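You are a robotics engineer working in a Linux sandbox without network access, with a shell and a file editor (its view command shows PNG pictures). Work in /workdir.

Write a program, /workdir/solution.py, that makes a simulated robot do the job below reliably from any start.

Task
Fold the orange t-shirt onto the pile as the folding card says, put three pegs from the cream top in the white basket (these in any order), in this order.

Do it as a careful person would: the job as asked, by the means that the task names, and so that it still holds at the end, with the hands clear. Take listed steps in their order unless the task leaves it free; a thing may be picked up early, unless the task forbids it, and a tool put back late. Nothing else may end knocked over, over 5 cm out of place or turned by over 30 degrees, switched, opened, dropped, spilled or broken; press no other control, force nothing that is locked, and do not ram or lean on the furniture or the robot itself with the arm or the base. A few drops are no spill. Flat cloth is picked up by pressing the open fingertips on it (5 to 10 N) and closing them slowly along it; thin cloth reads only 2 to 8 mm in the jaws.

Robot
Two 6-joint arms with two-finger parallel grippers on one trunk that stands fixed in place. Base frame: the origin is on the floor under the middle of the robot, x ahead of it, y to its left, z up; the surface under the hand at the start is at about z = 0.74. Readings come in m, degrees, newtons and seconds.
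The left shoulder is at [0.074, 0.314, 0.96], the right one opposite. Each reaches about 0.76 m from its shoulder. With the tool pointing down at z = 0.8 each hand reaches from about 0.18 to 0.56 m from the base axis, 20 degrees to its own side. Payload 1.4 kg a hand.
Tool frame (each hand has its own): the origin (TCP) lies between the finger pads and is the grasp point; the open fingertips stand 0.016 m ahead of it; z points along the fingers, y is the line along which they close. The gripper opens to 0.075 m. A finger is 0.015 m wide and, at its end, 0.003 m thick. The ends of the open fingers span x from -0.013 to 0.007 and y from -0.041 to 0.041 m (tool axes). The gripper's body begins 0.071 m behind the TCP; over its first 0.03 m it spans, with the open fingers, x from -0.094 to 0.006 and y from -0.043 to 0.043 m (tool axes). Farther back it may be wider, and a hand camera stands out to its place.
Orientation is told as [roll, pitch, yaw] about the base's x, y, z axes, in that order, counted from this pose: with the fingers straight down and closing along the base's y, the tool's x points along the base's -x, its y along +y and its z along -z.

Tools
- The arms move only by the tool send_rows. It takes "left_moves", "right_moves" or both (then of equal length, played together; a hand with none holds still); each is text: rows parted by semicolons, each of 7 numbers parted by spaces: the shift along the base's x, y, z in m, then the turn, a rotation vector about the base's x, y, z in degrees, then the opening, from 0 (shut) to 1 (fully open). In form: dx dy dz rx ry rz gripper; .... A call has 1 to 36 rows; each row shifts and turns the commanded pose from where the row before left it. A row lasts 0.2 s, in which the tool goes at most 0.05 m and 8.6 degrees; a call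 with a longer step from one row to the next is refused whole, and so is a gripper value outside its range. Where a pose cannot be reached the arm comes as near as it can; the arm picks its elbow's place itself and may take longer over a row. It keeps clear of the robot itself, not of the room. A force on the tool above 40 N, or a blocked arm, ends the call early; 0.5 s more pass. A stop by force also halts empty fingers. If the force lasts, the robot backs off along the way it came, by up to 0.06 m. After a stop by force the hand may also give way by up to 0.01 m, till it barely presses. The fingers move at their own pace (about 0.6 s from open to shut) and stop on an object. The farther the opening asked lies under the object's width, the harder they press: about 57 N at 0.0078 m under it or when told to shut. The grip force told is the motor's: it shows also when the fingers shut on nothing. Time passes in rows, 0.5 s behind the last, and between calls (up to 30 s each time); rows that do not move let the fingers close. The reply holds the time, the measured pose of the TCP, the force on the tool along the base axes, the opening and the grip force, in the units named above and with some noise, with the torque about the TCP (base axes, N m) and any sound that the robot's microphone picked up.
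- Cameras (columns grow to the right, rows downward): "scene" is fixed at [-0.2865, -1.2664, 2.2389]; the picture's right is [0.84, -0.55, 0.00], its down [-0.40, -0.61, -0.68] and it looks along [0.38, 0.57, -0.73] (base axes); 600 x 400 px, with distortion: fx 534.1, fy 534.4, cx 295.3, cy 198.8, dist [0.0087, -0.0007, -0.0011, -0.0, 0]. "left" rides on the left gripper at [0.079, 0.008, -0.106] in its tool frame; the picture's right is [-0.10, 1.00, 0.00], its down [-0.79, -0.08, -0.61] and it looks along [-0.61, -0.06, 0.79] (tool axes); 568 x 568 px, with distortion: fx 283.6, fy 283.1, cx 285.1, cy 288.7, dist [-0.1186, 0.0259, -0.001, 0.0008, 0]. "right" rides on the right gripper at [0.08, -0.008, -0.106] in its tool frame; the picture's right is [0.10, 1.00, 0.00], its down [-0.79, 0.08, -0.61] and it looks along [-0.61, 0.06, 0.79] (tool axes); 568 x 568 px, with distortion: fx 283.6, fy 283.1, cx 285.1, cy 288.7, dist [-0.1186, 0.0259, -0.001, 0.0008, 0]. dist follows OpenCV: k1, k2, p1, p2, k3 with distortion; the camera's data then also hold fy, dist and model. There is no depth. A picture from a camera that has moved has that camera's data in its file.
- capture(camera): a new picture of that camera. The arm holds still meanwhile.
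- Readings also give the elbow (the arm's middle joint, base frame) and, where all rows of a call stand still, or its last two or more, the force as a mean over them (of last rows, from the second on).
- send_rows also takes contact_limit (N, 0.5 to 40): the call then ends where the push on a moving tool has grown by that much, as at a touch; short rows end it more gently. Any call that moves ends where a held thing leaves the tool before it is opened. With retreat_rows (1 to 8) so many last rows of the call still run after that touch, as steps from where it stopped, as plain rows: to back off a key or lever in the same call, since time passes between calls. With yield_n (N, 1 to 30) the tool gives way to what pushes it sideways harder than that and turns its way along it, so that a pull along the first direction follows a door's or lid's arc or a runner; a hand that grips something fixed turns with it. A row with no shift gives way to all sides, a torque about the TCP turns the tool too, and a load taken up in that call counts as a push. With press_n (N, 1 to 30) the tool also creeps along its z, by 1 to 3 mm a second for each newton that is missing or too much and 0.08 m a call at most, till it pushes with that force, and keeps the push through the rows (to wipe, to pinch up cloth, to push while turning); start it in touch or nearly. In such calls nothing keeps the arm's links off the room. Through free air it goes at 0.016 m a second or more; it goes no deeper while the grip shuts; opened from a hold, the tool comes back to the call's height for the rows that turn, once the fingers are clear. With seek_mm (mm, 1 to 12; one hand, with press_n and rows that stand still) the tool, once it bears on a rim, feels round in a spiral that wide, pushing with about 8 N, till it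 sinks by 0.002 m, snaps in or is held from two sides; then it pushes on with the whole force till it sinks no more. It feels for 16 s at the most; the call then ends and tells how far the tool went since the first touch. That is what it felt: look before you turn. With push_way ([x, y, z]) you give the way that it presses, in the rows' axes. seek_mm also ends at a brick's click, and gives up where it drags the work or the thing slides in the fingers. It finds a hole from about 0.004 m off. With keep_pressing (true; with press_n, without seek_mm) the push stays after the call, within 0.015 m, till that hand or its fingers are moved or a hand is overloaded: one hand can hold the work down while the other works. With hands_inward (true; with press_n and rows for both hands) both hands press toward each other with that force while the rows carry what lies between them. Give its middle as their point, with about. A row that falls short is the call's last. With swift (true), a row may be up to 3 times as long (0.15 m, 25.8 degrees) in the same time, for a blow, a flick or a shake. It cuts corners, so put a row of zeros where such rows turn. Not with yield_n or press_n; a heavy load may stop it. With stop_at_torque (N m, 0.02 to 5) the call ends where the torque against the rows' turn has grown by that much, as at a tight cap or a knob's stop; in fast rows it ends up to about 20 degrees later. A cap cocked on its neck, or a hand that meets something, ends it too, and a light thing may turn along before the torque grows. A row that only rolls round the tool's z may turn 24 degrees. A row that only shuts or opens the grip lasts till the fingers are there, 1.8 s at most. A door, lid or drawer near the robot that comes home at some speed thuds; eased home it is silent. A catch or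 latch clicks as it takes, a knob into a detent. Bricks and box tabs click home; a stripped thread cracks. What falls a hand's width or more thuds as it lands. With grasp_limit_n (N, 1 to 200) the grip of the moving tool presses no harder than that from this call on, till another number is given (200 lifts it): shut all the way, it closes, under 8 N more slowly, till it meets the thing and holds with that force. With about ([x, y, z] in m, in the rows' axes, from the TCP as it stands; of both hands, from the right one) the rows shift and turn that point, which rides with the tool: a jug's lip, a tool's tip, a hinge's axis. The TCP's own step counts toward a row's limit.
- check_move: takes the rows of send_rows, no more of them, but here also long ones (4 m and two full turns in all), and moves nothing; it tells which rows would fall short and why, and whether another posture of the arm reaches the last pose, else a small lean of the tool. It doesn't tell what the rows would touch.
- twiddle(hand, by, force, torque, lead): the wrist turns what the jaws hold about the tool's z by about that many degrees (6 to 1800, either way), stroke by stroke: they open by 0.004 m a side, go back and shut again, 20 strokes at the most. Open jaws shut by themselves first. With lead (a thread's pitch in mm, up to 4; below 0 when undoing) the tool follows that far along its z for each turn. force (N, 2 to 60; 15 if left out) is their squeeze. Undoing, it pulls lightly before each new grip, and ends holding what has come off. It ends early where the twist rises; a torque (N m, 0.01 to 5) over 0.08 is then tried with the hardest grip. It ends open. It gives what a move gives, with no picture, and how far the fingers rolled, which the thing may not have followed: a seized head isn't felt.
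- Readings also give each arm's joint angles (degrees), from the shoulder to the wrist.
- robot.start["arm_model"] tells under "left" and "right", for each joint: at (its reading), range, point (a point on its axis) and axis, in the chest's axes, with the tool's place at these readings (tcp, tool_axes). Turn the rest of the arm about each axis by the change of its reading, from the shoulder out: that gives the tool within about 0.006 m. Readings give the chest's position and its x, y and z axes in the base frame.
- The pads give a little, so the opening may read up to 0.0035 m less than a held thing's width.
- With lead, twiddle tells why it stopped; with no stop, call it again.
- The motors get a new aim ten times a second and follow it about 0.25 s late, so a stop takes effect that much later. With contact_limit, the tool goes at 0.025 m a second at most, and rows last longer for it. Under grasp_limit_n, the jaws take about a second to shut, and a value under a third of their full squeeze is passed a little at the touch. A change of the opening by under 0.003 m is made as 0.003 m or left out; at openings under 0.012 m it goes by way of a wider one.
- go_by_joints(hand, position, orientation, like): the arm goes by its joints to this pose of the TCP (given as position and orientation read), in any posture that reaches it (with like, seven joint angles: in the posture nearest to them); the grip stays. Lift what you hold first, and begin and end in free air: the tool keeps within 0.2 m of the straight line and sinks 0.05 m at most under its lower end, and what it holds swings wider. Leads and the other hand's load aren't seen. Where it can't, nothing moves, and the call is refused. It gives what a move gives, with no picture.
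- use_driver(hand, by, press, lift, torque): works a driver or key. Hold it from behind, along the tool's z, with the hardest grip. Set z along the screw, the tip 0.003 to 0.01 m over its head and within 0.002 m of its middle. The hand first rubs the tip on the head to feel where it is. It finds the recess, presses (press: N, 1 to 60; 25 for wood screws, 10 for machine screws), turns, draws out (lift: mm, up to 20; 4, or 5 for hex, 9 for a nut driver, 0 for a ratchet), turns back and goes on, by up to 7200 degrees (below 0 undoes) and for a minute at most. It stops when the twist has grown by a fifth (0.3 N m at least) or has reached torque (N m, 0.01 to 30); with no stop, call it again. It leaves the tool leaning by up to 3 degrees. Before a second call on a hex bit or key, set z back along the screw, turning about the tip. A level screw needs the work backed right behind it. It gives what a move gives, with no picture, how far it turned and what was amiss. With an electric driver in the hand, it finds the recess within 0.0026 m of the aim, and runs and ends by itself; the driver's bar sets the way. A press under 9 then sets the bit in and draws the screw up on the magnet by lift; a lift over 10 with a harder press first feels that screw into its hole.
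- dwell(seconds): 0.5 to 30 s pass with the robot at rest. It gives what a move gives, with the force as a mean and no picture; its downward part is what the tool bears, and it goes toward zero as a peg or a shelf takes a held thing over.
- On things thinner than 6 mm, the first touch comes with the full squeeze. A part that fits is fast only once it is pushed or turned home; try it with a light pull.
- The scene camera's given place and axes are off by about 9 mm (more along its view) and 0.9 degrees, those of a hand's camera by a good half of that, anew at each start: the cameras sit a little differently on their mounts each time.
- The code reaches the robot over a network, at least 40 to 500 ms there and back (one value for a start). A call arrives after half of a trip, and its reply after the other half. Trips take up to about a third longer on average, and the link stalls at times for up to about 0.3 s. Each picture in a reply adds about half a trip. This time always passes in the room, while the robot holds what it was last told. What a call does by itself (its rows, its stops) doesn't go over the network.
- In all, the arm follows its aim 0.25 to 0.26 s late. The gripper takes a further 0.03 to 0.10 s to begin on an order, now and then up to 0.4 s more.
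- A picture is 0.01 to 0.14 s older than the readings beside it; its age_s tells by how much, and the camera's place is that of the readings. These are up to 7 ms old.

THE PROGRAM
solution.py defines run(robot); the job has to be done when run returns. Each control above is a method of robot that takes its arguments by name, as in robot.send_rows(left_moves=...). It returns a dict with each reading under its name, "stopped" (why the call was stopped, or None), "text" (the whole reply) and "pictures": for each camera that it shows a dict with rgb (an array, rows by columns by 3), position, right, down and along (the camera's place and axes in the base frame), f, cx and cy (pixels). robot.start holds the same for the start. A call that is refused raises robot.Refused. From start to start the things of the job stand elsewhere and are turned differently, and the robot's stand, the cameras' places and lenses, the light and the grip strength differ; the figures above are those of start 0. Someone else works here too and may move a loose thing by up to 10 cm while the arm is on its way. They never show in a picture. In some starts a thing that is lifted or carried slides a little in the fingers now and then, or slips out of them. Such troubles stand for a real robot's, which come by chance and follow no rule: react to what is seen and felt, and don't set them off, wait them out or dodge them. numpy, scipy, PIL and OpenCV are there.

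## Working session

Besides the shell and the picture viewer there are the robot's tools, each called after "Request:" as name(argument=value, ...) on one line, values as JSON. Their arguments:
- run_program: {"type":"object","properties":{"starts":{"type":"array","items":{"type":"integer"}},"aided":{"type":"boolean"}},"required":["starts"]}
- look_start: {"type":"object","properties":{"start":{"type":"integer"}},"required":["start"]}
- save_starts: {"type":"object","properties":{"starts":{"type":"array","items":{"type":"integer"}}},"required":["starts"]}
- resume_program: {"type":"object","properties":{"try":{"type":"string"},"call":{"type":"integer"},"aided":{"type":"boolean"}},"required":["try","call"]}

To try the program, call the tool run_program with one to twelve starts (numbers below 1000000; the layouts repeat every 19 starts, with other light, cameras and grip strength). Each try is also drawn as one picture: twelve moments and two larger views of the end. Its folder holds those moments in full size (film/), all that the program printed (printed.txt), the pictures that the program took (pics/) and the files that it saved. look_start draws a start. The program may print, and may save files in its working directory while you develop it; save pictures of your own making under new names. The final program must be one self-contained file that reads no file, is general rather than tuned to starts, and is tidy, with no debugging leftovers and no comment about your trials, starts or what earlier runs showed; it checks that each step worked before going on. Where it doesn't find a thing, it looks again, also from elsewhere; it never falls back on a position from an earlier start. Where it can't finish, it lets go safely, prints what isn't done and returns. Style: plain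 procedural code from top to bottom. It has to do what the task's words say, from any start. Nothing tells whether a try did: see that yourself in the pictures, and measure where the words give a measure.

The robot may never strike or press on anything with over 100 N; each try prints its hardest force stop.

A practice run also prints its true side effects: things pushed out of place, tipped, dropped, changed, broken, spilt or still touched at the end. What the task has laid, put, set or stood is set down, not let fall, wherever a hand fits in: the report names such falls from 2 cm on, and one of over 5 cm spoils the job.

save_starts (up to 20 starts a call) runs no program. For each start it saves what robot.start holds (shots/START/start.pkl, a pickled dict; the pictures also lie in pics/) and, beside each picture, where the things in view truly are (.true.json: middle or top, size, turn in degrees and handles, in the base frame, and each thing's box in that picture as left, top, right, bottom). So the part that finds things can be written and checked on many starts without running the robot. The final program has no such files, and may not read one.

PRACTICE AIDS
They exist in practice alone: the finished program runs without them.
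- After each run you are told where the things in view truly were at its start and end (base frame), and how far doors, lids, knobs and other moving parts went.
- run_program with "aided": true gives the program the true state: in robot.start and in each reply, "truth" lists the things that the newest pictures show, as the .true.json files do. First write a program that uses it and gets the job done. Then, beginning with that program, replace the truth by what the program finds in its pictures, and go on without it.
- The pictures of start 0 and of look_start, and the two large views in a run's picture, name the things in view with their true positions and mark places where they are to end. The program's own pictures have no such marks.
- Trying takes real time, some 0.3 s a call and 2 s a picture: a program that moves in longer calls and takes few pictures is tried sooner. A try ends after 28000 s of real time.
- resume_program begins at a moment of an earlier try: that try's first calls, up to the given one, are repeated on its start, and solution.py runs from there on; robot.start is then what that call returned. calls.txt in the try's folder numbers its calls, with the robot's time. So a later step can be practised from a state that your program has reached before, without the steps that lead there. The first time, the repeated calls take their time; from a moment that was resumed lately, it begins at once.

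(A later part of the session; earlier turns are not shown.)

```bash
cd /workdir && cat cloth.py exp.py dev.py
```

```text
# ---------------------------------------------------------------- handling cloth

def level_pinch(job, hand, xy, yaw, end):
    """Tool axes that close along a level line across yaw, leaning about that line as little as the reach allows.

    The wrist has to keep this yaw as far as the place end. Returns the lean and the axes, or None.
    """
    out, out_at_end = bearing(xy - job[hand]["base"]), bearing(end - job[hand]["base"])
    ways = [way for way in sorted((yaw, yaw + np.pi), key=lambda angle: abs(wrap(angle - out)))
            if abs(wrap(way - out_at_end)) < 1.85]
    for lean in np.arange(0, 0.73, 0.04):
        for way in ways:
            axes = tool_axes(way, lean * np.sign(np.cos(way - out)))
            if reaches(job, hand, at(xy, CLOTH), axes, 0.07) and reaches(job, hand, at(xy, CLOTH + 0.04), axes):
                return lean, axes
    return None


def lift_off(job, hands, height=0.04, grip=None):
    move(job, (0.03, {hand: within_reach(job, hand, job[hand]["goal"][0] + height * UP, job[hand]["goal"][1]) + (grip,)
                      for hand in hands}))


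def rolled(axes, inward, roll):
    """The tool's axes with the outer finger lowered, so that it reaches the table beside the cloth."""
    return turn(roll * np.cross(at(inward, 0), UP)) @ axes


def lowest_corner(axes, opening=0.0):
    """How far the lowest corner of the fingertips lies under their middle."""
    return max(0.011 * axes[2, 0], -0.007 * axes[2, 0]) + abs(axes[2, 1]) * opening / 2


def touch_down(job, places, force, floor=CLOTH, clearance=0.04):
    """Presses the fingertips down; places gives each hand (middle between the fingers, axes, opening in m)."""
    tips = {hand: at(xy, floor + lowest_corner(axes)) for hand, (xy, axes, _) in places.items()}
    move(job, (FAST, {hand: within_reach(job, hand, tips[hand] + clearance * UP, axes) + (opening / FULL_OPEN,)
                      for hand, (_, axes, opening) in places.items()}),
         (0.018, {hand: (tips[hand] + 0.018 * UP, axes, None) for hand, (_, axes, _) in places.items()}))
    say("above", *miss(job, places))
    trim(job, places)
    play(job, {hand: [(tips[hand] + z * UP, axes, opening / FULL_OPEN, share * force)
                      for z, share in ((0.011, 0), (0.005, 0), (0, 0.15), (0, 0.55), (0, 1))]
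               for hand, (_, axes, opening) in places.items()})
    say("down", *miss(job, places))


def shut(job, hands, force):
    job["reply"] = job["robot"].send_rows(**{hand + "_moves": "0 0 0 0 0 0 0" for hand in hands}, grasp_limit_n=force)
    for hand in hands:
        job[hand]["grip"] = 0.0
    if job["reply"]["stopped"]:
        note_stop(job)


def holding(job, hands, least=0.0008):
    return all(job["reply"][hand + "_width"] > least for hand in hands)


def shut_on_cloth(job, hands):
    """Shuts the fingers slowly, and once more with all their force where the cloth has given way between them."""
    shut(job, hands, 50)
    slack = [hand for hand in hands if holding(job, [hand]) and job["reply"][hand + "_gripper_force"] < 25]
    if slack:
        say("slack", [(job["reply"][hand + "_width"], job["reply"][hand + "_gripper_force"]) for hand in slack])
        wider = {hand: (job["reply"][hand + "_width"] + 0.004) / FULL_OPEN for hand in slack}
        job["robot"].send_rows(**{hand + "_moves": row_text([[0] * 6 + [wider[hand]]]) for hand in slack})
        shut(job, slack, 200)


def draw_together(job, openings, inward, roll):
    """Closes the fingers part of the way, rolling the hands on so that the outer fingers stay down beside the cloth."""
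    count = int((min(openings.values()) - 0.021) / 0.0034)
    paths = {hand: [(job[hand]["goal"][0], rolled(job[hand]["goal"][1], inward, roll * min(opening / gap - 1, 1.0)),
                     gap / FULL_OPEN, PINCH_FORCE) for gap in np.linspace(opening, 0.021, count + 1)[1:]]
             for hand, opening in openings.items()}
    if not play(job, paths):
        play(job, {hand: path[-1:] for hand, path in paths.items()})
    say("together", *miss(job, openings))


def pinch(job, least, grasp, floor=CLOTH, clearance=0.04, rolling=None):
    """Pinches up cloth till the jaws read as wide as least asks of each hand; returns the places pressed, or None.

    grasp(hand, deeper) gives a place to press, so much deeper in the cloth than the first one. A closing hand slides
    toward the finger that bears the load, so the other finger is set lower for the next attempt. rolling is the way
    into the cloth and the roll for draw_together.
    """
    places, empty = {}, list(least)
    tilts, deeper = {hand: np.zeros(3) for hand in least}, dict.fromkeys(least, 0.0)
    for attempt in range(4):
        for hand in empty:
            xy, axes, opening = grasp(hand, deeper[hand])
            places[hand] = (xy, turn(tilts[hand]) @ axes, opening)
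        touch_down(job, {hand: places[hand] for hand in empty}, PINCH_FORCE, floor, clearance)
        before = {hand: true_pose(job, hand)[0] for hand in empty}
        if rolling:
            draw_together(job, {hand: places[hand][2] for hand in empty}, *rolling)
        shut_on_cloth(job, empty)
        say("pinched", [job["reply"][hand + "_width"] for hand in empty], [job["reply"][hand + "_gripper_force"] for hand in empty], *miss(job, empty))
        empty = [hand for hand in empty if not holding(job, [hand], max(THINNEST, least[hand] - 0.0003 * attempt))]
        if not empty:
            return places
        for hand in empty:
            line = places[hand][1][:, 1]
            tilts[hand] += np.clip(5 * (true_pose(job, hand)[0] - before[hand]) @ line, -0.06, 0.06) * np.cross(line, UP)
            deeper[hand] += 0.004 if holding(job, [hand], THINNEST) else 0.012
        leaving = empty if attempt < 3 else list(least)
        play(job, {hand: [job[hand]["goal"] + (share * places[hand][2] / FULL_OPEN, 2.0) for share in (0.4, 0.8, 1.2)]
                   for hand in leaving})
        lift_off(job, leaving, clearance)
    return None


def let_go(job, onward, opening=0.3):
    """Opens the fingers a little and strokes the cloth that they held out flat, each hand along its way in onward."""
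    here = {hand: job[hand]["goal"] for hand in onward}
    steps = ((0.001, 0.001), (0.003, 0.001), (0.005, 0.0), (0.015, 0.0), (0.028, 0.001), (0.04, 0.005), (0.048, 0.018),
             (0.048, 0.045))
    carry(job, {hand: [within_reach(job, hand, here[hand][0] + at(d * onward[hand], z), here[hand][1], 0.4) + (opening,)
                       for d, z in steps] for hand in onward})


def feel_down(job, hand, tip, axes, grip, beyond=0.012):
    """Lowers the hand to this pose, or so much beyond it, and stops where it meets something."""
    move(job, (0.025, {hand: (tip + 0.026 * UP, axes, grip)}))
    trim(job, [hand])
    play(job, {hand: [(tip + 0.02 * UP, axes, grip)]})
    for _ in range(3):
        heights = np.arange(min(true_pose(job, hand)[0][2], tip[2] + 0.02) - 0.003, tip[2] - beyond, -0.003)
        whole = len(heights) == 0 or play(job, {hand: [(at(tip, z), axes, grip) for z in heights]}, contact_limit=6)
        say("felt", whole, (true_pose(job, hand)[0] - tip) * 1000)
        if whole or true_pose(job, hand)[0][2] < tip[2] + 0.011:
            break


def put_down(job, hand, floor):
    """Lowers what the hand may still hold toward this level, opens the fingers and rises."""
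    tip, axes = job[hand]["goal"]
    if job[hand]["grip"] == 0 and holding(job, [hand]):
        heights = np.arange(tip[2] - 0.005, floor, -0.005)
        play(job, {hand: [within_reach(job, hand, at(tip, z), axes) + (0.0,) for z in np.r_[tip[2], heights]]}, contact_limit=8)
    play(job, {hand: [job[hand]["goal"] + (0.5,)] * 3})
    lift_off(job, [hand], max(0.0, TABLE + 0.12 - job[hand]["goal"][0][2]))


def shifted(frame, u, v=0.0):
    return np.r_[to_world(frame, [u, v]), frame[2]]


def frame_at(middle, angle, own_middle=MIDDLE):
    return np.r_[middle - own_middle[0] * heading(angle), angle]


def frames_between(first, last, own_middle=MIDDLE, lead=lambda share: share):
    """Frames that take the cloth's middle from one to the other while it turns evenly."""
    swing = wrap(last[2] - first[2])
    a, b = to_world(first, own_middle), to_world(last, own_middle)
    count = int(np.linalg.norm(b - a) / 0.02 + abs(swing) / 0.12) + 2
    return [frame_at(a + lead(share) * (b - a), first[2] + share * swing, own_middle) for share in np.linspace(0, 1, count)]


def slide(job, holds, frames, floor=CLOTH + 0.001, opening=0.008, clearance=0.04, force=SLIDE_FORCE):
    """Presses on the cloth and slides it through the frames; holds gives each hand its spot, first yaw and lean."""
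    def place(hand, frame, spot):
        _, yaw, lean = holds[hand]
        axes = turn([-SIDE[hand] * lean, 0, 0]) @ tool_axes(yaw + frame[2] - frames[0][2])
        return within_reach(job, hand, at(to_world(frame, spot), floor), axes, 0.8)

    first = {hand: place(hand, frames[0], holds[hand][0]) for hand in holds}
    touch_down(job, {hand: (tip[:2], axes, opening) for hand, (tip, axes) in first.items()}, force, floor, clearance)
    paths = {hand: [place(hand, frame, to_frame(frames[0], first[hand][0])) + (opening / FULL_OPEN, force)
                    for frame in frames[1:]] for hand in holds}
    carry(job, paths)
    say("slid", *miss(job, holds))
    if max(np.linalg.norm(shortfall(job, hand)[:2]) for hand in holds) > 0.006:
        trim(job, holds, np.array([1, 1, 0]))
        play(job, {hand: path[-1:] for hand, path in paths.items()})
        say("slid", *miss(job, holds))
    for hand in holds:
        job[hand]["goal"] = true_pose(job, hand)
    lift_off(job, holds, clearance)


# ---------------------------------------------------------------- measuring cloth

def track(views, frame, outline, sides=None, heights=(CLOTH, CLOTH)):
    """Fits the frame so that the views show these sides of the outline; also returns how many edge points agree."""
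    seen = []
    for view in views:
        points, normals = edges_on_table(view, *heights)
        rays = points - view["place"]
        seen.append((points, normals, rays, (rays ** 2).sum(1) / -rays[:, 2] / view["f"]))
    prior = np.r_[0.04, 0.04, 0.15, [0.004] * 3 * len(views)] ** -2.0
    x = np.zeros(len(prior))
    for near in (0.04, 0.03, 0.02, 0.02, 0.012, 0.008, 0.005, 0.003, 0.002):
        normal, pull, agreeing = np.diag(prior), -x * prior, 0
        for k, (points, normals, rays, pixel) in enumerate(seen):
            error, facing, gap = match_outline(frame + x[:3], outline, points, normals, sides)
            lever = points[:, :2] - frame[:2] - x[:2]
            slope = np.zeros((len(points), len(x)))
            slope[:, :3] = -np.c_[facing, lever[:, 0] * facing[:, 1] - lever[:, 1] * facing[:, 0]]
            slope[:, 3 + 3 * k:6 + 3 * k] = np.cross(rays, np.c_[facing, -(facing * rays[:, :2]).sum(1) / rays[:, 2]])
            error = error + slope[:, 3:] @ x[3:]
            weight = 1 / (1 + (gap / (near + 2 * pixel)) ** 2) ** 2 / (4 * pixel + 1.5 * near) ** 2
            normal += slope.T @ (slope * weight[:, None])
            pull -= slope.T @ (error * weight)
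            agreeing += int((gap < near + 2 * pixel).sum())
        x += np.linalg.solve(normal, pull)
    return frame + x[:3], agreeing


def find_near(job, views, frame, outline, z):
    """The frame, turned by no more than 45 degrees from this one, where the views show this outline off the pile."""
    angles = np.degrees(frame[2]) + np.arange(-45, 46, 5)
    found, seen = find_shape(views, orange_votes, outline, angles, z, to_world(job["pile"], PILE))
    say("near", seen, (found - frame) * 1000)
    if seen < 0.4:
        raise Trouble("the t-shirt does not lie as it should")
    return found


def overview(job, xy):
    """Pictures of this place from both hands."""
    views = visit(job, {hand: ([max(xy[0] - 0.03, 0.26), xy[1] + SIDE[hand] * 0.13, 0.96], 0.0, 0.04) for hand in HANDS})
    keep(*views)
    return views


def look_at(job, hand, xy, yaw=None, height=0.34):
    """A picture that shows this place clear of the fingers, from about so high over the table."""
    yaw = bearing(xy - job[hand]["base"]) if yaw is None else yaw
    for lean in np.arange(0, 1.2, 0.04):
        high = height * min(1.0, 1.25 - 0.8 * lean)
        axes = tool_axes(yaw, lean)
        tip = at(xy - high * np.tan(min(lean + 0.22, 1.0)) * heading(yaw), TABLE + high) + axes @ [-0.08, 0, 0.106 + TIP]
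        if reaches(job, hand, tip, axes, 0.08):
            break
    tip, axes = within_reach(job, hand, at(tip, max(tip[2], TABLE + 0.1)), axes)
    travel(job, {hand: (tip, axes, 1.0)})
    view = look(job, hand)
    keep(view)
    return view


def clip_outline(outline, side, limit):
    """The outline with what lies beyond v = side * limit folded away."""
    points = []
    for a, b in zip(outline, np.roll(outline, -1, 0)):
        da, db = side * a[1] - limit, side * b[1] - limit
        if da <= 0:
            points.append(a)
        if da * db < 0:
            points.append(a + (b - a) * da / (da - db))
    return np.array(points)


def sides_within(outline, side, limit):
    return np.minimum(side * outline[:, 1], side * np.roll(outline, -1, 0)[:, 1]) < limit - 1e-6


def edges_facing(views, frame, angle, heights, least):
    """The cloth's edge points, as u and v in the frame, that face the way of this angle in it."""
    seen = [edges_on_table(view, *heights) for view in views]
    return np.vstack([to_frame(frame, points[normals @ heading(frame[2] + angle) > least]) for points, normals in seen])


def fold_line(views, frame, side, along=(0.02, 0.4), heights=STRIP_HEIGHTS):
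    """How far from the frame's middle line the folded edge on this side lies, as a function of u."""
    uv = edges_facing(views, frame, side * np.pi / 2, heights, 0.85) * [1, side]
    u, v = uv[(uv[:, 0] > along[0]) & (uv[:, 0] < along[1]) & (np.abs(uv[:, 1] - HALF_WIDTH) < 0.045)].T
    say("  line", side, along, len(u))
    if len(u) < 8:
        return np.poly1d([HALF_WIDTH])
    line = np.array([0.0, np.median(v)])
    if np.ptp(u) > 0.5 * np.ptp(along):
        for near in (0.03, 0.015, 0.008, 0.005):
            line = np.polyfit(u, v, 1, w=1 / (1 + ((v - np.polyval(line, u)) / near) ** 2))
    return np.poly1d(line)


def centred(views, frame, along, heights=STRIP_HEIGHTS):
    """The frame moved onto the line midway between the folded edges along this stretch, and the width there."""
    left, right = (fold_line(views, frame, side, along, heights) for side in (1, -1))
    middle = (left - right) / 2
    say("WIDTH", (left + right)(along), middle(along))
    return np.r_[to_world(frame, [0, middle(0)]), frame[2] + np.arctan(middle(1) - middle(0))], (left + right)(np.mean(along))


def filled(outline):
    """Points all over a shape, no more than about 3 cm apart."""
    rim = np.vstack([np.linspace(a, b, int(np.linalg.norm(b - a) / 0.03) + 2)[:-1]
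                     for a, b in zip(outline, np.roll(outline, -1, 0))])
    middle = rim.mean(0)
    return np.vstack([middle + share * (rim - middle) for share in (1.0, 0.8, 0.55, 0.3)])


def clearance(things, points):
    """The least distance from these points to the things, each a frame with its half length and half width."""
    gaps = [np.abs(to_frame(frame, points)) - half for frame, half in things]
    return min([np.min(np.linalg.norm(np.maximum(gap, 0), axis=1) + np.minimum(gap.max(1), 0)) for gap in gaps] + [1.0])


def crowding(job, things, points):
    """0 where these points lie on the table and well off the things, and growing quickly where they do not."""
    return 30 * (max(0.0, 0.02 - clearance(things, points)) + max(0.0, job["edge"] + 0.005 - points[:, 0].min()))


def strain(job, poses):
    """How far the hands have to lean and fall short for these poses."""
    worst = 0.0
    for hand, (tip, axes) in poses.items():
        place, leaned = within_reach(job, hand, tip, axes, 0.7)
        if inverse(job[hand], place, leaned)[1] < 0.07:
            return np.inf
        worst = max(worst, np.linalg.norm(turn_vector(leaned @ axes.T)) + 40 * np.linalg.norm(place - tip))
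    return worst


BASE = {"short": 0.033, "fan": 0.25, "inset": 0.031, "half trim": 0.6, "half stroke": 1.0, "open end": {}, "hem end": {}, "behind": 0.028,
        "landing": 0.063, "rest": 0.016, "top": 0.152, "stroke": 1.1, "flip fan": 0.1, "cloth": True, "pegs": True}
VARIANTS = {}


def run(robot):
    job = begin(robot)
    VAR.update(BASE, **VARIANTS.get(start_number(), {}))
    say("variant", VAR)
    steps = ["the t-shirt is not folded onto the pile", "the pegs are not in the basket"]
    try:
        shirt = survey(job)
        job["true0"] = truth_frame(truth("orange t-shirt"))  # dev
        stage("around")
        find_things(job, shirt)
        mark(job, "survey", shirt=shirt)
        if VAR["cloth"]:  # dev
            strip, views = turn_strip(job, fold_sides(job, shirt))
            lay_on_pile(job, turn_packet(job, half_fold(job, strip, views)))
        steps.pop(0)
        if VAR["pegs"]:  # dev
            gather_pegs(job)
    except (Trouble, robot.Refused) as trouble:
        print(f"Not done: {' and '.join(steps)}, as {trouble}.")
        say("TROUBLE", traceback.format_exc()[-900:])
        free_hands(job)
    park(job, HANDS)


# ================================================================ development only
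import os, pickle, time, sys, traceback
np.set_printoptions(precision=4, suppress=True, linewidth=200)
LOG, T0, JOB = [], time.time(), {}
def say(*a):
    with open("say.txt", "a") as f: print(*a, file=f)
class Spy:
    def __init__(self, robot):
        self.robot, self.start, self.n, self.refused = robot, robot.start, 0, robot.Refused
        self.Refused = robot.Refused
        LOG.append(("start", {}, robot.start))
    def __getattr__(self, name):
        def call(**kw):
            r = getattr(self.robot, name)(**kw); self.n += 1
            LOG.append((name, kw, r))
            if "t" in r:
                extra = [l for l in r["text"].split("\n") if any(w in l for w in ("reach", "sound", "heard", "itself", "left the", "slid"))]
                say(f"  #{self.n} {name} {[k for k in kw if 'moves' not in k]} t={r['t']} wall={time.time()-T0:.0f} stop={r['stopped']}", *[f"| {h[0]} {r[h+'_position']} F{r[h+'_force']} w{r[h+'_width']} {r[h+'_gripper_force']}" for h in HANDS if h + "_moves" in kw], *extra)
            return r
        return call
def start_number():
    return int(os.getcwd().split("start")[-1].split("_")[0])
def truth(name):
    for _, _, r in LOG[::-1]:
        for t in r.get("truth", []):
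            if t["name"] == name and "centre" in t: return t
def truth_frame(T):
    c = np.array(T['own_corners'])[:, :2]; o = (c[0] + c[1]) / 2; u = (c[2] + c[3]) / 2 - o
    v = (c[0] - c[1]) + (c[3] - c[2]); u2 = np.array([v[1], -v[0]]); u = u2 * np.sign(u2 @ u)
    return np.r_[o, bearing(u)]
SHOTS, STAGE = [], ["survey"]
def stage(tag): STAGE[0] = tag
def snap(job, tag, *names):
    for n in names: keep(look(job, n), tag=tag)
def keep(*views, tag=None):
    for v in views: SHOTS.append((tag or STAGE[0], {k: x for k, x in v.items() if k not in ("smooth", "edges", "tint")}))
def miss(job, hands):
    out = []
    for h in hands:
        tip, axes = true_pose(job, h)
        out += [h[0], np.round((tip - job[h]["goal"][0]) * 1000, 1), "rot", np.round(np.degrees(axes.T @ turn_vector(axes @ job[h]["goal"][1].T)), 1)]
    return out
def as_mine(job, t, turn_by=0):
    return np.r_[to_world(job["first"], to_frame(job["true0"], np.array((t.get("centre") or t["top"])[:2]))), wrap(np.radians(t["yaw"] + turn_by) + wrap(job["first"][2] - job["true0"][2]))]
def all_truth(): return [t for _, _, r in LOG for t in r.get("truth", [])]
def true_pile(job):
    T = [t for t in all_truth() if t["name"] == "folded orange t-shirt" and "centre" in t and t["centre"][2] > 0.76]
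    return as_mine(job, T[-1], 90) if T and "true0" in job else np.zeros(3)
def true_on_pile():
    A = [t for t in all_truth() if "centre" in t]; P = [t for t in A if t["name"] == "folded orange t-shirt" and t["centre"][2] > .76]; S = [t for t in A if t["name"] == "orange t-shirt"][-1]
    if not P: return None
    f = np.r_[P[-1]["centre"][:2], np.radians(P[-1]["yaw"] + 90)]; C = 1000 * to_frame(f, np.array(S["corners"])); C = C[np.argsort(np.arctan2(C[:, 1], C[:, 0]))]
    return (1000 * to_frame(f, np.array(S["centre"]))).round().tolist(), round(1000 * bearing(C[1] - C[0] + C[2] - C[3])), round(1000 * (bearing(C[3] - C[0]) - np.pi / 2)), "top", round(1000 * (S["top_z"] - .782))
def true_stack():
    A = [t for t in all_truth() if t["name"] == "folded orange t-shirt" and "centre" in t]; P = [t for t in A if t["centre"][2] > .76]; Q = [t for t in A if t["centre"][2] < .76]
    return (np.round(1000 * to_frame(np.r_[P[-1]["centre"][:2], np.radians(P[-1]["yaw"] + 90)], np.array(Q[-1]["centre"]))), Q[-1]["yaw"] - P[-1]["yaw"]) if P and Q else None
def true_peg(job, found):
    T = [as_mine(job, t) for t in LOG[-1][2].get("truth", []) if t["name"] == "peg"]
    return min([(found - t)[:2] * 1000 for t in T], key=np.linalg.norm) if T else None
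def mark(job, tag, **extra):
    state = {k: v for k, v in job.items() if k not in ("robot", "reply", "opening views")}
    pickle.dump((job["robot"].n, state, extra), open(f"mark_{tag}.pkl", "wb"))
    say("MARK", tag, "call", job["robot"].n)
_run = run
def run(robot):
    try:
        _run(Spy(robot))
    except Exception:
        say(traceback.format_exc()); print(traceback.format_exc()[-300:])
    finally:
        pickle.dump(SHOTS, open("shots.pkl", "wb"))
        pickle.dump([(a, b, {k: v for k, v in c.items() if k != "pictures"}) for a, b, c in LOG], open("log.pkl", "wb"))
def mock_patch(m):
    global track, fold_line, find_shape, blue_things
    fold_line = lambda *a, **k: np.poly1d([0.092])
    track = lambda views, frame, *a, **k: (frame, 100)
    _find = find_shape
    find_shape = lambda views, votes, outline, *a: (JOB.get('job', {}).get('pile', m.pile), 1.0) if outline is PILE else (m.basket, 1.0) if outline is BASKET else _find(views, votes, outline, *a)
    blue_things = lambda view: [(p.copy(), PEG) for p in m.pegs] + m.trays
    global unfolded_parts, print_patches, find_near, within_reach, true_on_pile
    global check_laid
    unfolded_parts = check_laid = lambda *a: {}
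    true_on_pile = lambda: 0
    print_patches = lambda view, f, z: np.c_[np.full(6, 0.07 + 0.01 * (z > 0.79)), np.linspace(-0.06, 0.06, 6), [1, 2, 3, 1, 2, 3]]
    find_near = lambda job, views, frame, *a: frame
    _within = within_reach
    def within_reach(job, hand, tip, axes, *a):
        out = _within(job, hand, tip, axes, *a); caller = sys._getframe(1).f_code.co_name; gap = np.linalg.norm(out[0] - tip)
        if gap > 0.005 and caller in ("place", "pose", "fold_over", "carry_end", "end_grasp", "pat", "push_pile", "let_go"):
            if os.environ.get("V"): print(STAGE[0], caller, hand, tip, out[0] - tip, np.degrees(inverse(job[hand], tip, axes)[0]).round())
            m.short[STAGE[0], caller, hand] = max(round(gap * 1000), m.short.get((STAGE[0], caller, hand), 0))
        return out
    m.short = {}
    global edges_facing, begin
    edges_facing = lambda *a: np.array([[0, LANE], [0, -LANE]] * 3)
    _begin = begin
    def begin(robot):
        JOB["job"] = _begin(robot); return JOB["job"]
    global set_down
    _set = set_down
    def set_down(job, *a):
        p = _set(job, *a); m.pegs[m.last] = p.copy(); return p
    global pick_peg
    _pick = pick_peg
    def pick_peg(job, hand, peg):
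        m.last = int(np.argmin([np.linalg.norm((p - peg)[:2]) for p in m.pegs])); m.width = 0.012; return _pick(job, hand, peg)
def profile(job, tag):
    P = job["pile"]; axes = tool_axes(P[2] - np.pi / 2, 0.62)
    travel(job, {"left": within_reach(job, "left", at(to_world(P, [0, 0.2]), 0.9), axes) + (1.0,)})
    travel(job, {"left": within_reach(job, "left", at(to_world(P, [0, 0.2]), 0.805), axes) + (1.0,)})
    snap(job, tag, "left"); lift_off(job, ["left"], 0.1)
```

```bash
cd /workdir && cat see.py fold.py half.py
```

```text
# ---------------------------------------------------------------- finding the basket and the pegs

def tint(view):
    """How much bluer each pixel is than the cream table top."""
    if "tint" not in view:
        r, g, b = np.moveaxis(np.log(smooth(view) + 4), -1, 0)
        blue = b - (r + g) / 2
        view["tint"] = blue - np.percentile(blue[bare_mask(view) > 0], 30)
    return view["tint"]


def white_votes(view):
    bare = cv2.erode(bare_mask(view), np.ones((7, 7), np.uint8))
    return np.clip((cv2.GaussianBlur(tint(view), (0, 0), 1.5) - 0.055) / 0.03, -1, 1) * bare - orange_mask(view)


def blue_things(view, z=TABLE):
    """Each blue thing that the picture shows on this level: its frame, its half length and half width."""
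    blue = (tint(view) > 0.55) & (smooth(view)[..., 2] > 1.15 * smooth(view)[..., 1])
    _, labels, stats, _ = cv2.connectedComponentsWithStats(
        cv2.morphologyEx(blue.astype(np.uint8), cv2.MORPH_CLOSE, np.ones((5, 5), np.uint8)))
    things = []
    for label, (left, top, width, height, area) in enumerate(stats[1:], 1):
        if area < 40 or min(left, top) < 2 or left + width > labels.shape[1] - 2 or top + height > labels.shape[0] - 2:
            continue
        points = on_level(view, sight_lines(view, np.argwhere(labels == label)[:, ::-1]), z + 0.007)[:, :2]
        frame = np.r_[points.mean(0), bearing(np.linalg.eigh(np.cov(points.T))[1][:, 1])]
        low, high = np.percentile(to_frame(frame, points), [0.5, 99.5], axis=0)
        if np.linalg.norm(at(frame, z) - view["place"]) < 0.7:
            things.append((np.r_[to_world(frame, (low + high) / 2), frame[2]], (high - low) / 2))
    return things


def find_pegs(views):
    """The pegs' frames, best seen first, and the other blue things."""
    things = [thing for view in views for thing in blue_things(view)]
    others = [(frame, half) for frame, half in things if 0.03 < half[1] and half[0] < 0.12]
    pegs = []
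    for frame, half in sorted(things, key=lambda thing: abs(thing[1][0] - PEG[0]) + abs(thing[1][1] - PEG[1])):
        known = others + [(peg, PEG) for peg in pegs]
        if 0.018 < half[0] < 0.052 and half[1] < 0.022 and clearance(known, frame[None, :2]) > 0.01:
            pegs.append(frame)
    return pegs, others


def look_around(job, round_):
    """Pictures of the table to the left and to the right of the shirt's first place; other ones in each round."""
    y = to_world(job["first"], MIDDLE)[1]
    sides = {"left": min(y + 0.5, 0.42), "right": y - 0.42}
    views = []
    for x, z, inward, yaw in (((0.29, 1.0, 0.04, 0.0), (0.44, 0.97, -0.04, 0.0)),
                              ((0.3, 1.0, 0.2, 0.0), (0.36, 0.98, -0.02, -0.45)))[round_ % 2]:
        travel(job, {hand: within_reach(job, hand, np.array([x, sides[hand] - SIDE[hand] * inward, z]),
                                        tool_axes(SIDE[hand] * yaw)) + (1.0,) for hand in HANDS})
        views += [look(job, hand) for hand in HANDS]
    keep(*views)
    return views


def find_basket(job, views):
    """The basket's frame and how well it is seen. The cards behind the pile are white too and are left out."""
    cards = to_world(np.r_[to_world(job["first"], MIDDLE), 0], [[-2, -0.1], [2, -0.1], [2, -2], [-2, -2]])
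    return find_shape(views, white_votes, BASKET, range(0, 180, 5), BASKET_RIM, cards)


def find_things(job, shirt):
    """Finds the pile, the basket and the pegs."""
    views = []
    for round_ in range(2):
        views += look_around(job, round_)
        pile, pile_seen = find_shape(views, orange_votes, PILE, range(-45, 46, 5), TABLE + 0.025, to_world(shirt, OUTLINE))
        job["pile"] = track(views, pile, PILE, heights=PILE_HEIGHTS)[0]
        job["basket"], basket_seen = find_basket(job, views)
        job["pegs"], job["others"] = find_pegs(views)
        say("THINGS", pile_seen, basket_seen, job["pile"], job["basket"], job["pegs"], len(job["others"]))
        if pile_seen > 0.55 and basket_seen > 0.65 and len(job["pegs"]) >= 3:
            break
    if pile_seen < 0.4:
        raise Trouble("the pile is not to be seen")


def things_on_table(job):
    return [(job["pile"], PILE[1]), (job["basket"], BASKET[1])] + [(peg, PEG) for peg in job["pegs"]] + job["others"]


# ---------------------------------------------------------------- finding the shirt and the pile

def find_shirt(job):
    """The flat shirt's rough frame and the pictures that show it."""
    views = []
    for x, y, z, yaw, lean in ((0.3, 0.195, 1.02, 0.35, 0.25), (0.36, 0.3, 1.04, 0.0, 0.35), (0.28, 0.36, 1.04, 0.7, 0.3)):
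        views += visit(job, {hand: ([x, SIDE[hand] * y - 0.075, z], -SIDE[hand] * yaw - 0.05, lean) for hand in HANDS})
        shirt, seen = find_shape(views, orange_votes, OUTLINE, range(0, 360, 5), CLOTH)
        say("shirt seen", seen)
        if seen > 0.5:
            return shirt, views
    raise Trouble("the t-shirt is not to be seen")


def survey(job):
    """Finds the flat shirt and calibrates arms and cameras on it."""
    shirt, views = find_shirt(job)
    shirt, agreeing = calibrate(job, views, shirt)
    x, y = to_world(shirt, [0.23, 0.0])
    for dx, dy, z, yaw, lean in ((-0.10, 0.36, 0.98, 1.2, 0.2), (0.0, 0.2, 0.87, 1.0, 0.2), (-0.13, 0.15, 0.86, 0.0, 0.0),
                                 (-0.12, 0.16, 0.93, -0.5, 0.0)):
        views += visit(job, {hand: ([x + dx, y + SIDE[hand] * dy, z], -SIDE[hand] * yaw, lean) for hand in HANDS})
        if yaw > 1.1:
            views.append(look(job, "scene"))
    shirt, agreeing = calibrate(job, views, shirt)
    spots = {hand: within_reach(job, hand, at([x - 0.08, y + SIDE[hand] * 0.12], CLOTH), tool_axes(0.0)) for hand in HANDS}
    touch_down(job, {hand: (tip[:2], axes, 0.0) for hand, (tip, axes) in spots.items()}, 8.0)
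    for _ in range(3):
        light = [hand for hand in HANDS if job["reply"][hand + "_force"][2] < 6.5]
        if light:
            play(job, {hand: [(job[hand]["goal"][0] - 0.008 * UP, job[hand]["goal"][1], 0.0, 8.0)] for hand in light})
    shirt, agreeing = calibrate(job, views, shirt, [(hand, read_joints(job["reply"], hand)) for hand in HANDS])
    say("calibrated", agreeing, [true_pose(job, hand)[0] for hand in HANDS])
    lift_off(job, HANDS, 0.12)
    if sum(agreeing) < 400:
        raise Trouble("the t-shirt does not lie flat")
    job["first"], job["edge"] = shirt, to_world(shirt, OUTLINE)[:, 0].min() - 0.02
    return shirt


# ---------------------------------------------------------------- folding the sides in

# Where a side is pinched, how far inside that spot the pinch truly holds, and how far out the crease is to lie there.
HEM_GRASP = {"spot": np.array([0.013, 0.1525]), "hold": np.array([0.001, -0.032]), "crease": 0.085, "along": (-0.02, 0.2),
             "inward": np.array([0.0, -1.0]), "slants": (0.0, 0.2, -0.2, 0.4, -0.4), "rest": 0.007,
             "least": 0.002, "near": 0.006, "slanted": 0.0, "mirror": 2.0}
SLEEVE_GRASP = {"spot": np.array([0.3335, 0.2385]), "hold": np.array([0.003, -0.0385]), "crease": 0.098, "along": (0.24, 0.44),
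                "inward": np.array([-0.7, -0.7]), "slants": (0.28, 0.0, 0.5, -0.26, 0.7, -0.52), "rest": 0.016,
                "least": THINNEST, "near": 0.0, "slanted": 0.035, "mirror": 0.0}


def near_side(shirt):
    return np.sign(to_frame(shirt, np.zeros(2))[1])


def flap_parts(shirt):
    """Which hand takes the hem's corner and which the sleeve's tip."""
    return dict(zip(HANDS, (SLEEVE_GRASP, HEM_GRASP) if np.sin(shirt[2]) > 0 else (HEM_GRASP, SLEEVE_GRASP)))


def flap_grasp(job, shirt, side, hand, part, deeper):
    """The pinch nearest to the hem's corner or the sleeve's tip, and at least so deep, that the hand reaches."""
    best = (np.inf, None)
    end = to_world(shirt, (part["spot"] + part["hold"]) * [1, -side] + [0, side * (2 * part["crease"] - 0.04)])
    for inset in np.arange(deeper, 0.06, 0.004):
        xy = to_world(shirt, (part["spot"] + inset * part["inward"]) * [1, side])
        for slant in part["slants"]:
            cost = 40 * inset + 0.7 * abs(slant - part["slants"][0])
            found = level_pinch(job, hand, xy, shirt[2] - side * slant, end) if cost < best[0] else None
            if found and cost + found[0] < best[0]:
                inward = found[1][:2, 1] * np.sign(found[1][:2, 1] @ (to_world(shirt, MIDDLE) - xy))
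                best = (cost + found[0], (xy, rolled(found[1], inward, 0.05), PINCH))
                note = (hand, inset, slant, "lean", round(np.degrees(found[0])), "yaw", round(np.degrees(bearing(found[1][:, 1])) - 90))  # dev
    if best[1] is None:
        raise Trouble("a side of the t-shirt is out of reach")
    say("grasp", *note)
    return best[1]


def fold_over(job, shirt, side, parts):
    """Lifts these parts of one side and lays them over onto the back; returns the frame that the shirt is drawn to."""
    places = pinch(job, {hand: part["least"] for hand, part in parts.items()},
                   lambda hand, deeper: flap_grasp(job, shirt, side, hand, parts[hand], deeper))
    if places is None:
        return shirt
    flip, onward = np.array([1, side]), -side * heading(shirt[2] + np.pi / 2)
    paths, strokes = {hand: [] for hand in parts}, {}
    for hand, part in parts.items():
        start, spot = (to_frame(shirt, point) * flip for point in (true_pose(job, hand)[0], places[hand][0]))
        yaw = bearing(places[hand][1][:, 1]) - np.pi / 2
        slant = -side * wrap(yaw - shirt[2], np.pi) - part["slants"][0]
        crease = part["crease"] + (part["near"] if side == near_side(shirt) else 0.0) + part["slanted"] * max(slant, 0.0)
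        held, axis, upright = spot + part["hold"], crease + 0.010, tool_axes(yaw + side * part["mirror"] * slant)
        for t in np.linspace(0.2, np.pi, 14):
            share = t / np.pi
            r = (start[1] - axis) * (1 - share) + max(held[1] - crease, 0.02) * share
            uv = np.array([start[0] * (1 - share) + held[0] * share, axis + r * np.cos(t)])
            z = 0.007 + (0.7 * (1 - 0.28 * share) * r + 0.008) * np.sin(t) + (part["rest"] - 0.007) * share ** 3
            axes = between((0, places[hand][1], 0), (0, upright, 0), share)[1]
            tip = at(to_world(shirt, uv * flip), CLOTH + z)
            paths[hand].append(within_reach(job, hand, tip, within_roll(job, hand, tip, axes), 0.8) + (0.0,))
        strokes[hand] = onward * min(1 + 30 * (part["spot"][1] - spot[1]), 1.6)
    carry(job, paths)
    say("end", *miss(job, parts))
    trim(job, [hand for hand in parts if shortfall(job, hand)[2] < 0], 0.8 * UP)
    let_go(job, strokes)
    return shirt - np.r_[0.008 * onward, 0]


def unfolded_parts(views, shirt, side):
    """The parts of this side that still lie outside the crease, each with its outermost spot."""
    parts = {}
    for hand, part in flap_parts(shirt).items():
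        points = grid(shirt, part["along"], sorted((side * 0.13, side * (part["spot"][1] + 0.02))), 0.004)
        votes = sum(sample(view, orange_votes(view), points, CLOTH + 0.005) for view in views)
        uv = to_frame(shirt, points[votes > 0.5]) * [1, side]
        say("unfolded", hand, len(uv))
        if len(uv) > 30:
            spot = uv[np.argmax(uv @ [-0.2 * (part is HEM_GRASP), 1])] + [0.01 * (part is HEM_GRASP), -0.014]
            parts[hand] = dict(part, spot=spot, inward=np.array([0.0, -1.0]))
    return parts


def fold_side(job, shirt, side, outline, sides=None):
    """Folds this side in till nothing of it lies outside; the shirt is then known by these sides of the outline."""
    parts = flap_parts(shirt)
    for _ in range(3):
        shirt = fold_over(job, shirt, side, parts)
        views = overview(job, to_world(shirt, MIDDLE))
        shirt = track(views, shirt, outline, sides)[0]
        parts = unfolded_parts(views, shirt, side)
        if not parts:
            return shirt, views
    raise Trouble("a side of the t-shirt does not stay folded in")


def place_for_far_flap(job, shirt, side, shape):
    """A free place for the shirt, as near to the robot as can be, where both hands reach its far side."""
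    home, square, best = to_world(shirt, MIDDLE), np.sign(np.sin(shirt[2])) * np.pi / 2, (np.inf, None)
    points = filled(shape)
    for swing in (0.0, 0.12, 0.24, 0.36):
        for y in home[1] + np.arange(-0.04, 0.201, 0.02):
            frame = frame_at([0.0, y], shirt[2] + wrap(square * (1 + swing / (np.pi / 2)) - shirt[2]))
            frame[0] += max(job["edge"] + 0.005, 0.218) - to_world(frame, shape)[:, 0].min()
            far = max(np.linalg.norm(to_world(frame, part["spot"] * [1, -side]) - job[hand]["base"])
                      for hand, part in flap_parts(frame).items())
            cost = (8 * max(far - 0.55, 0.0) + 0.6 * abs(y - home[1]) + 0.5 * swing
                    + max(crowding(job, things_on_table(job), to_world(between, points)) for between in ((frame + shirt) / 2, frame)))
            best = min(best, (cost, frame), key=lambda pair: pair[0])
    say("far flap place", best[0], to_world(best[1], MIDDLE) - home, np.degrees(best[1][2]))
    return best[1]


def measure_strip(views, shirt):
    """The frame of the shirt with both sides folded in, from the middle of its hem along its middle line."""
    return centred(views, track(views, shirt, STRIP, heights=STRIP_HEIGHTS)[0], (0.02, 0.4))[0]


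def fold_sides(job, shirt):
    """Folds the near side in, draws the shirt nearer and folds the far side in."""
    stage("flat")
    views = overview(job, to_world(shirt, MIDDLE))
    shirt = track(views, find_near(job, views, shirt, OUTLINE, CLOTH), OUTLINE)[0]
    side = near_side(shirt)
    rest = clip_outline(OUTLINE, side, 0.04)
    flat_sides = sides_within(rest, side, 0.04)
    stage("near")
    shirt, views = fold_side(job, shirt, side, rest, flat_sides)
    near = fold_line(views, shirt, side)
    say("NEAR", near([0, 0.42]))
    mark(job, "near", shirt=shirt)
    goal = place_for_far_flap(job, shirt, side, clip_outline(OUTLINE, side, HALF_WIDTH))
    spots = {hand: 0.34 if part is SLEEVE_GRASP else 0.05 for hand, part in flap_parts(shirt).items()}
    slide(job, {hand: ([u, side * (near(u) - 0.03)], -SIDE[hand], 0.0) for hand, u in spots.items()}, frames_between(shirt, goal))
    stage("slid")
    shirt = track(overview(job, to_world(goal, MIDDLE)), goal, rest, flat_sides)[0]
    say("SLID", (shirt - goal) * 1000)
    mark(job, "slid", shirt=shirt)
    stage("far")
    shirt, views = fold_side(job, shirt, -side, STRIP)
    strip = measure_strip(views, shirt)
    mark(job, "far", shirt=strip)
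    return strip


# ---------------------------------------------------------------- folding along the length

# How the strip's hem and the packet's open end are pinched.
HEM_END = {"heights": STRIP_HEIGHTS, "opening": 0.044, "roll": 0.06, "floor": CLOTH, "clearance": 0.04}
OPEN_END = {"heights": PACKET_HEIGHTS, "opening": 0.052, "roll": 0.15, "floor": CLOTH + 0.002, "clearance": 0.055}


def side_by_side(frame, u, z, v=LANE, further=0.0):
    """Both hands over the cloth's edges, leaning away from each other so far that the arms keep clear, or further."""
    lean = 0.46 + 9 * max(0.059 - v, 0.0) + further
    return {hand: (at(to_world(frame, [u, SIDE[hand] * v]), z), tool_axes(frame[2] - SIDE[hand] * np.pi / 2, lean))
            for hand in HANDS}


def turning_hands(first):
    """The hand nearer to the strip's hem and the one nearer to its collar."""
    return ("right", "left") if np.sin(first[2]) > 0 else ("left", "right")


def far_hold(job, first, goal):
    """The spot, as near to the collar as the reach allows, by which to turn the strip, and how far off it comes to lie."""
    near, far = turning_hands(first)
    for spot in np.linspace([0.34, 0.045], [0.26, 0.01], 5) * [1, SIDE[near]]:
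        distance = np.linalg.norm(to_world(goal, spot) - job[far]["base"])
        if distance < 0.63:
            break
    return spot, distance


def folding_place(job, first):
    """A free place for the strip, hem toward the robot, where both hands reach well."""
    home, best = to_world(first, MIDDLE), (np.inf, None)
    points = filled(STRIP)
    for angle in np.arange(-0.3, 0.46, 0.15):
        for y in home[1] + np.arange(-0.12, 0.161, 0.02):
            frame = frame_at([0.0, y], angle)
            frame[0] += max(job["edge"] + 0.015 - to_world(frame, STRIP)[:, 0].min(),
                            0.25 - min(tip[0] for tip, _ in side_by_side(frame, 0.018, CLOTH).values()))
            spot, distance = far_hold(job, first, frame)
            cost = (0.3 * abs(angle) + 0.6 * abs(y - home[1]) + 2 * (0.34 - spot[0]) + 20 * max(distance - 0.63, 0.0)
                    + 10 * max(np.linalg.norm(to_world(frame, [0.21, 0.07]) - job["right"]["base"]) - 0.53, 0.0)
                    + max(crowding(job, things_on_table(job), to_world(step, points)) for step in turning(first, frame)[3::3] + [frame]))
            if cost < best[0]:
                cost += max(strain(job, side_by_side(frame, 0.018, CLOTH)), strain(job, side_by_side(frame, 0.33, CLOTH + 0.03)))
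                best = min(best, (cost, frame), key=lambda pair: pair[0])
    if best[1] is None:
        raise Trouble("there is no place within reach to fold the t-shirt")
    say("folding place", best[0], best[1], to_world(best[1], MIDDLE) - home, far_hold(job, first, best[1]))
    return best[1]


def turning(first, last):
    return frames_between(first, last, lead=lambda share: np.sin(share * np.pi / 2))


def steady_yaw(job, hand, spot, first, last):
    """The yaw to begin with so that the wrist has most room to turn with the cloth."""
    return np.mean([bearing(to_world(frame, spot) - job[hand]["base"]) for frame in (first, last)]) - wrap(last[2] - first[2]) / 2


def look_at_strip(job, strip):
    views = overview(job, to_world(strip, [0.12, 0]))
    return measure_strip(views, find_near(job, views, strip, STRIP, STRIP_HEIGHTS[1])), views


def turn_strip(job, strip):
    """Slides the strip round till its hem is toward the robot; returns its frame and the pictures that show it."""
    goal = folding_place(job, strip)
    near, far = turning_hands(strip)
    spots = ((near, [0.055, -SIDE[near] * 0.04], 0.5), (far, far_hold(job, strip, goal)[0], 0.15))
    stage("turned")
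    for _ in range(3):
        slide(job, {hand: (spot, steady_yaw(job, hand, spot, strip, goal), lean) for hand, spot, lean in spots},
              turning(strip, goal), CLOTH + 0.002)
        strip, views = look_at_strip(job, goal)
        say("TURNED", (strip - goal) * 1000)
        if np.linalg.norm(strip[:2] - goal[:2]) < 0.045 and abs(wrap(strip[2] - goal[2])) < 0.2:
            mark(job, "turned", shirt=strip)
            return strip, views
    raise Trouble("the t-shirt does not turn round")


def end_grasp(job, hand, frame, edge, lane, opening, roll):
    """A pinch with one finger just off the cloth's near end and the other on it, leaning no more than the reach asks."""
    poses = [side_by_side(frame, edge + opening / 2 - 0.005, CLOTH, lane, further)[hand] for further in np.arange(0, 0.3, 0.04)]
    poses = [(tip, rolled(axes, heading(frame[2]), roll)) for tip, axes in poses]
    tip, axes = within_reach(job, hand, *max(poses, key=lambda pose: min(inverse(job[hand], *pose)[1], 0.07)))
    return tip[:2], axes, opening


def pinch_end(job, views, frame, end, least):
    """Pinches all layers at both corners of the near end, which lies about at the frame's origin.

    Returns the frame between the hands, how far that lies left of the cloth's middle line, half the distance between
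    the hands, and how much more cloth they hold than a first attempt would; or None.
    """
    middle, width = centred(views, frame, (0.0, 0.1), end["heights"])
    frame = np.r_[to_world(middle, [0.03, 0]) - 0.03 * heading(frame[2]), frame[2]]
    lane = np.clip(width / 2 - VAR["inset"], 0.055, 0.063)
    uv = edges_facing(views, frame, np.pi, (TABLE + 0.004, TABLE + 0.008), 0.5)
    seen = {hand: uv[(np.abs(uv - [0, SIDE[hand] * (lane + 0.005)]) < [0.04, 0.011]).all(1), 0] for hand in HANDS}
    edges = {hand: np.median(u) if len(u) else 0.0 for hand, u in seen.items()}
    say("END", lane, {hand: np.percentile(u, [10, 50, 90]) * 1000 for hand, u in seen.items() if len(u)})
    places = pinch(job, dict.fromkeys(HANDS, least),
                   lambda hand, deeper: end_grasp(job, hand, frame, edges[hand], max(lane - deeper / 2, 0.052),
                                                  min(end["opening"] + deeper, 0.066), end["roll"]),
                   end["floor"], end["clearance"], (heading(frame[2]), end["roll"]) if end.get("step", True) else None)
    if places is None:
        return None
    left, right = (to_frame(frame, places[hand][0])[1] for hand in HANDS)
    u = np.mean([to_frame(frame, true_pose(job, hand)[0])[0] for hand in HANDS])
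    more = {hand: places[hand][2] - end["opening"] for hand in HANDS}
    return shifted(frame, u, (left + right) / 2), (left + right) / 2, (left - right) / 2, more


def within_roll(job, hand, tip, axes):
    """The axes turned about the fingers as far as the wrist's range asks."""
    q, (least, most) = inverse(job[hand], tip, axes)[0], job[hand]["range"][5]
    return turn((np.clip(q[5], least + 0.09, most - 0.09) - q[5]) * true_forward(job[hand], q)[3][5]) @ axes


def carry_end(job, way):
    """Both hands carry the end that they hold through these (frame, z, half the distance between the hands)."""
    paths = {hand: [] for hand in HANDS}
    for i, (frame, z, v) in enumerate(way, 1):
        for hand, (tip, axes) in side_by_side(frame, 0.0, z, v).items():
            axes = between(job[hand]["goal"] + (0,), (tip, axes, 0), min(i / 4, 1))[1]
            paths[hand].append(within_reach(job, hand, tip, within_roll(job, hand, tip, axes), 0.7) + (0.0,))
    if not (carry(job, paths) and holding(job, HANDS)):
        raise Trouble("the hands could not carry the t-shirt's end")


def arch(first, last, top, bottom, v, power):
    """A way for carry_end that leads from one frame to the other and falls ever more steeply."""
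    return [(first + share * (last - first), bottom + (top - bottom) * (1 - share ** power), v)
            for share in np.sin(np.linspace(0, 1.2, 15)[1:]) / np.sin(1.2)]


def find_collar(views, strip):
    """The strip's frame as its collar and shoulders show it."""
    return track(views, strip, STRIP, np.minimum(STRIP[:, 0], np.roll(STRIP[:, 0], -1)) > 0.4, STRIP_HEIGHTS)[0]


def half_fold(job, strip, views):
    """Lifts the hem, which draws the collar nearer, and lays it over the shoulders; returns the packet's frame."""
    held = pinch_end(job, views, strip, dict(HEM_END, **VAR["hem end"]), 0.0025)
    if held is None:
        strip, views = look_at_strip(job, strip)
        held = pinch_end(job, views, strip, HEM_END, 0.0018)
    if held is None:
        raise Trouble("the fingers do not get hold of the hem")
    (hem, aside, v, more), height = held, 0.18
    before = to_frame(strip, to_world(find_collar(views, strip), NECK))
    shoulders = to_frame(strip, to_world(centred(views, strip, (0.27, 0.41))[0], [0.34, 0]))
    carry_end(job, [(hem, CLOTH + z, v + 0.02 * z) for z in np.linspace(0.014, height, 8)])
    views = [look(job, hand) for hand in HANDS]
    keep(*views, tag="up")
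    after = to_frame(strip, to_world(find_collar(views, shifted(strip, 0.064 - height)), NECK))
    neck = shifted(strip, after[0], shoulders[1] + 0.6 * (after[1] - before[1]))
    say("NECK", before, after, shoulders, aside, more)
    carry_end(job, arch(hem, shifted(neck, -VAR["short"] - 0.3 * sum(more.values()), aside), CLOTH + height, CLOTH + 0.017, v + 0.004, 2.5))
    say("half end", *miss(job, HANDS))
    trim(job, [hand for hand in HANDS if shortfall(job, hand)[2] < 0], VAR["half trim"] * UP)
    let_go(job, {hand: (VAR["half stroke"] + 22 * more[hand]) * heading(neck[2] + SIDE[hand] * VAR["fan"]) for hand in HANDS})
    return shifted(neck, -0.08)
```

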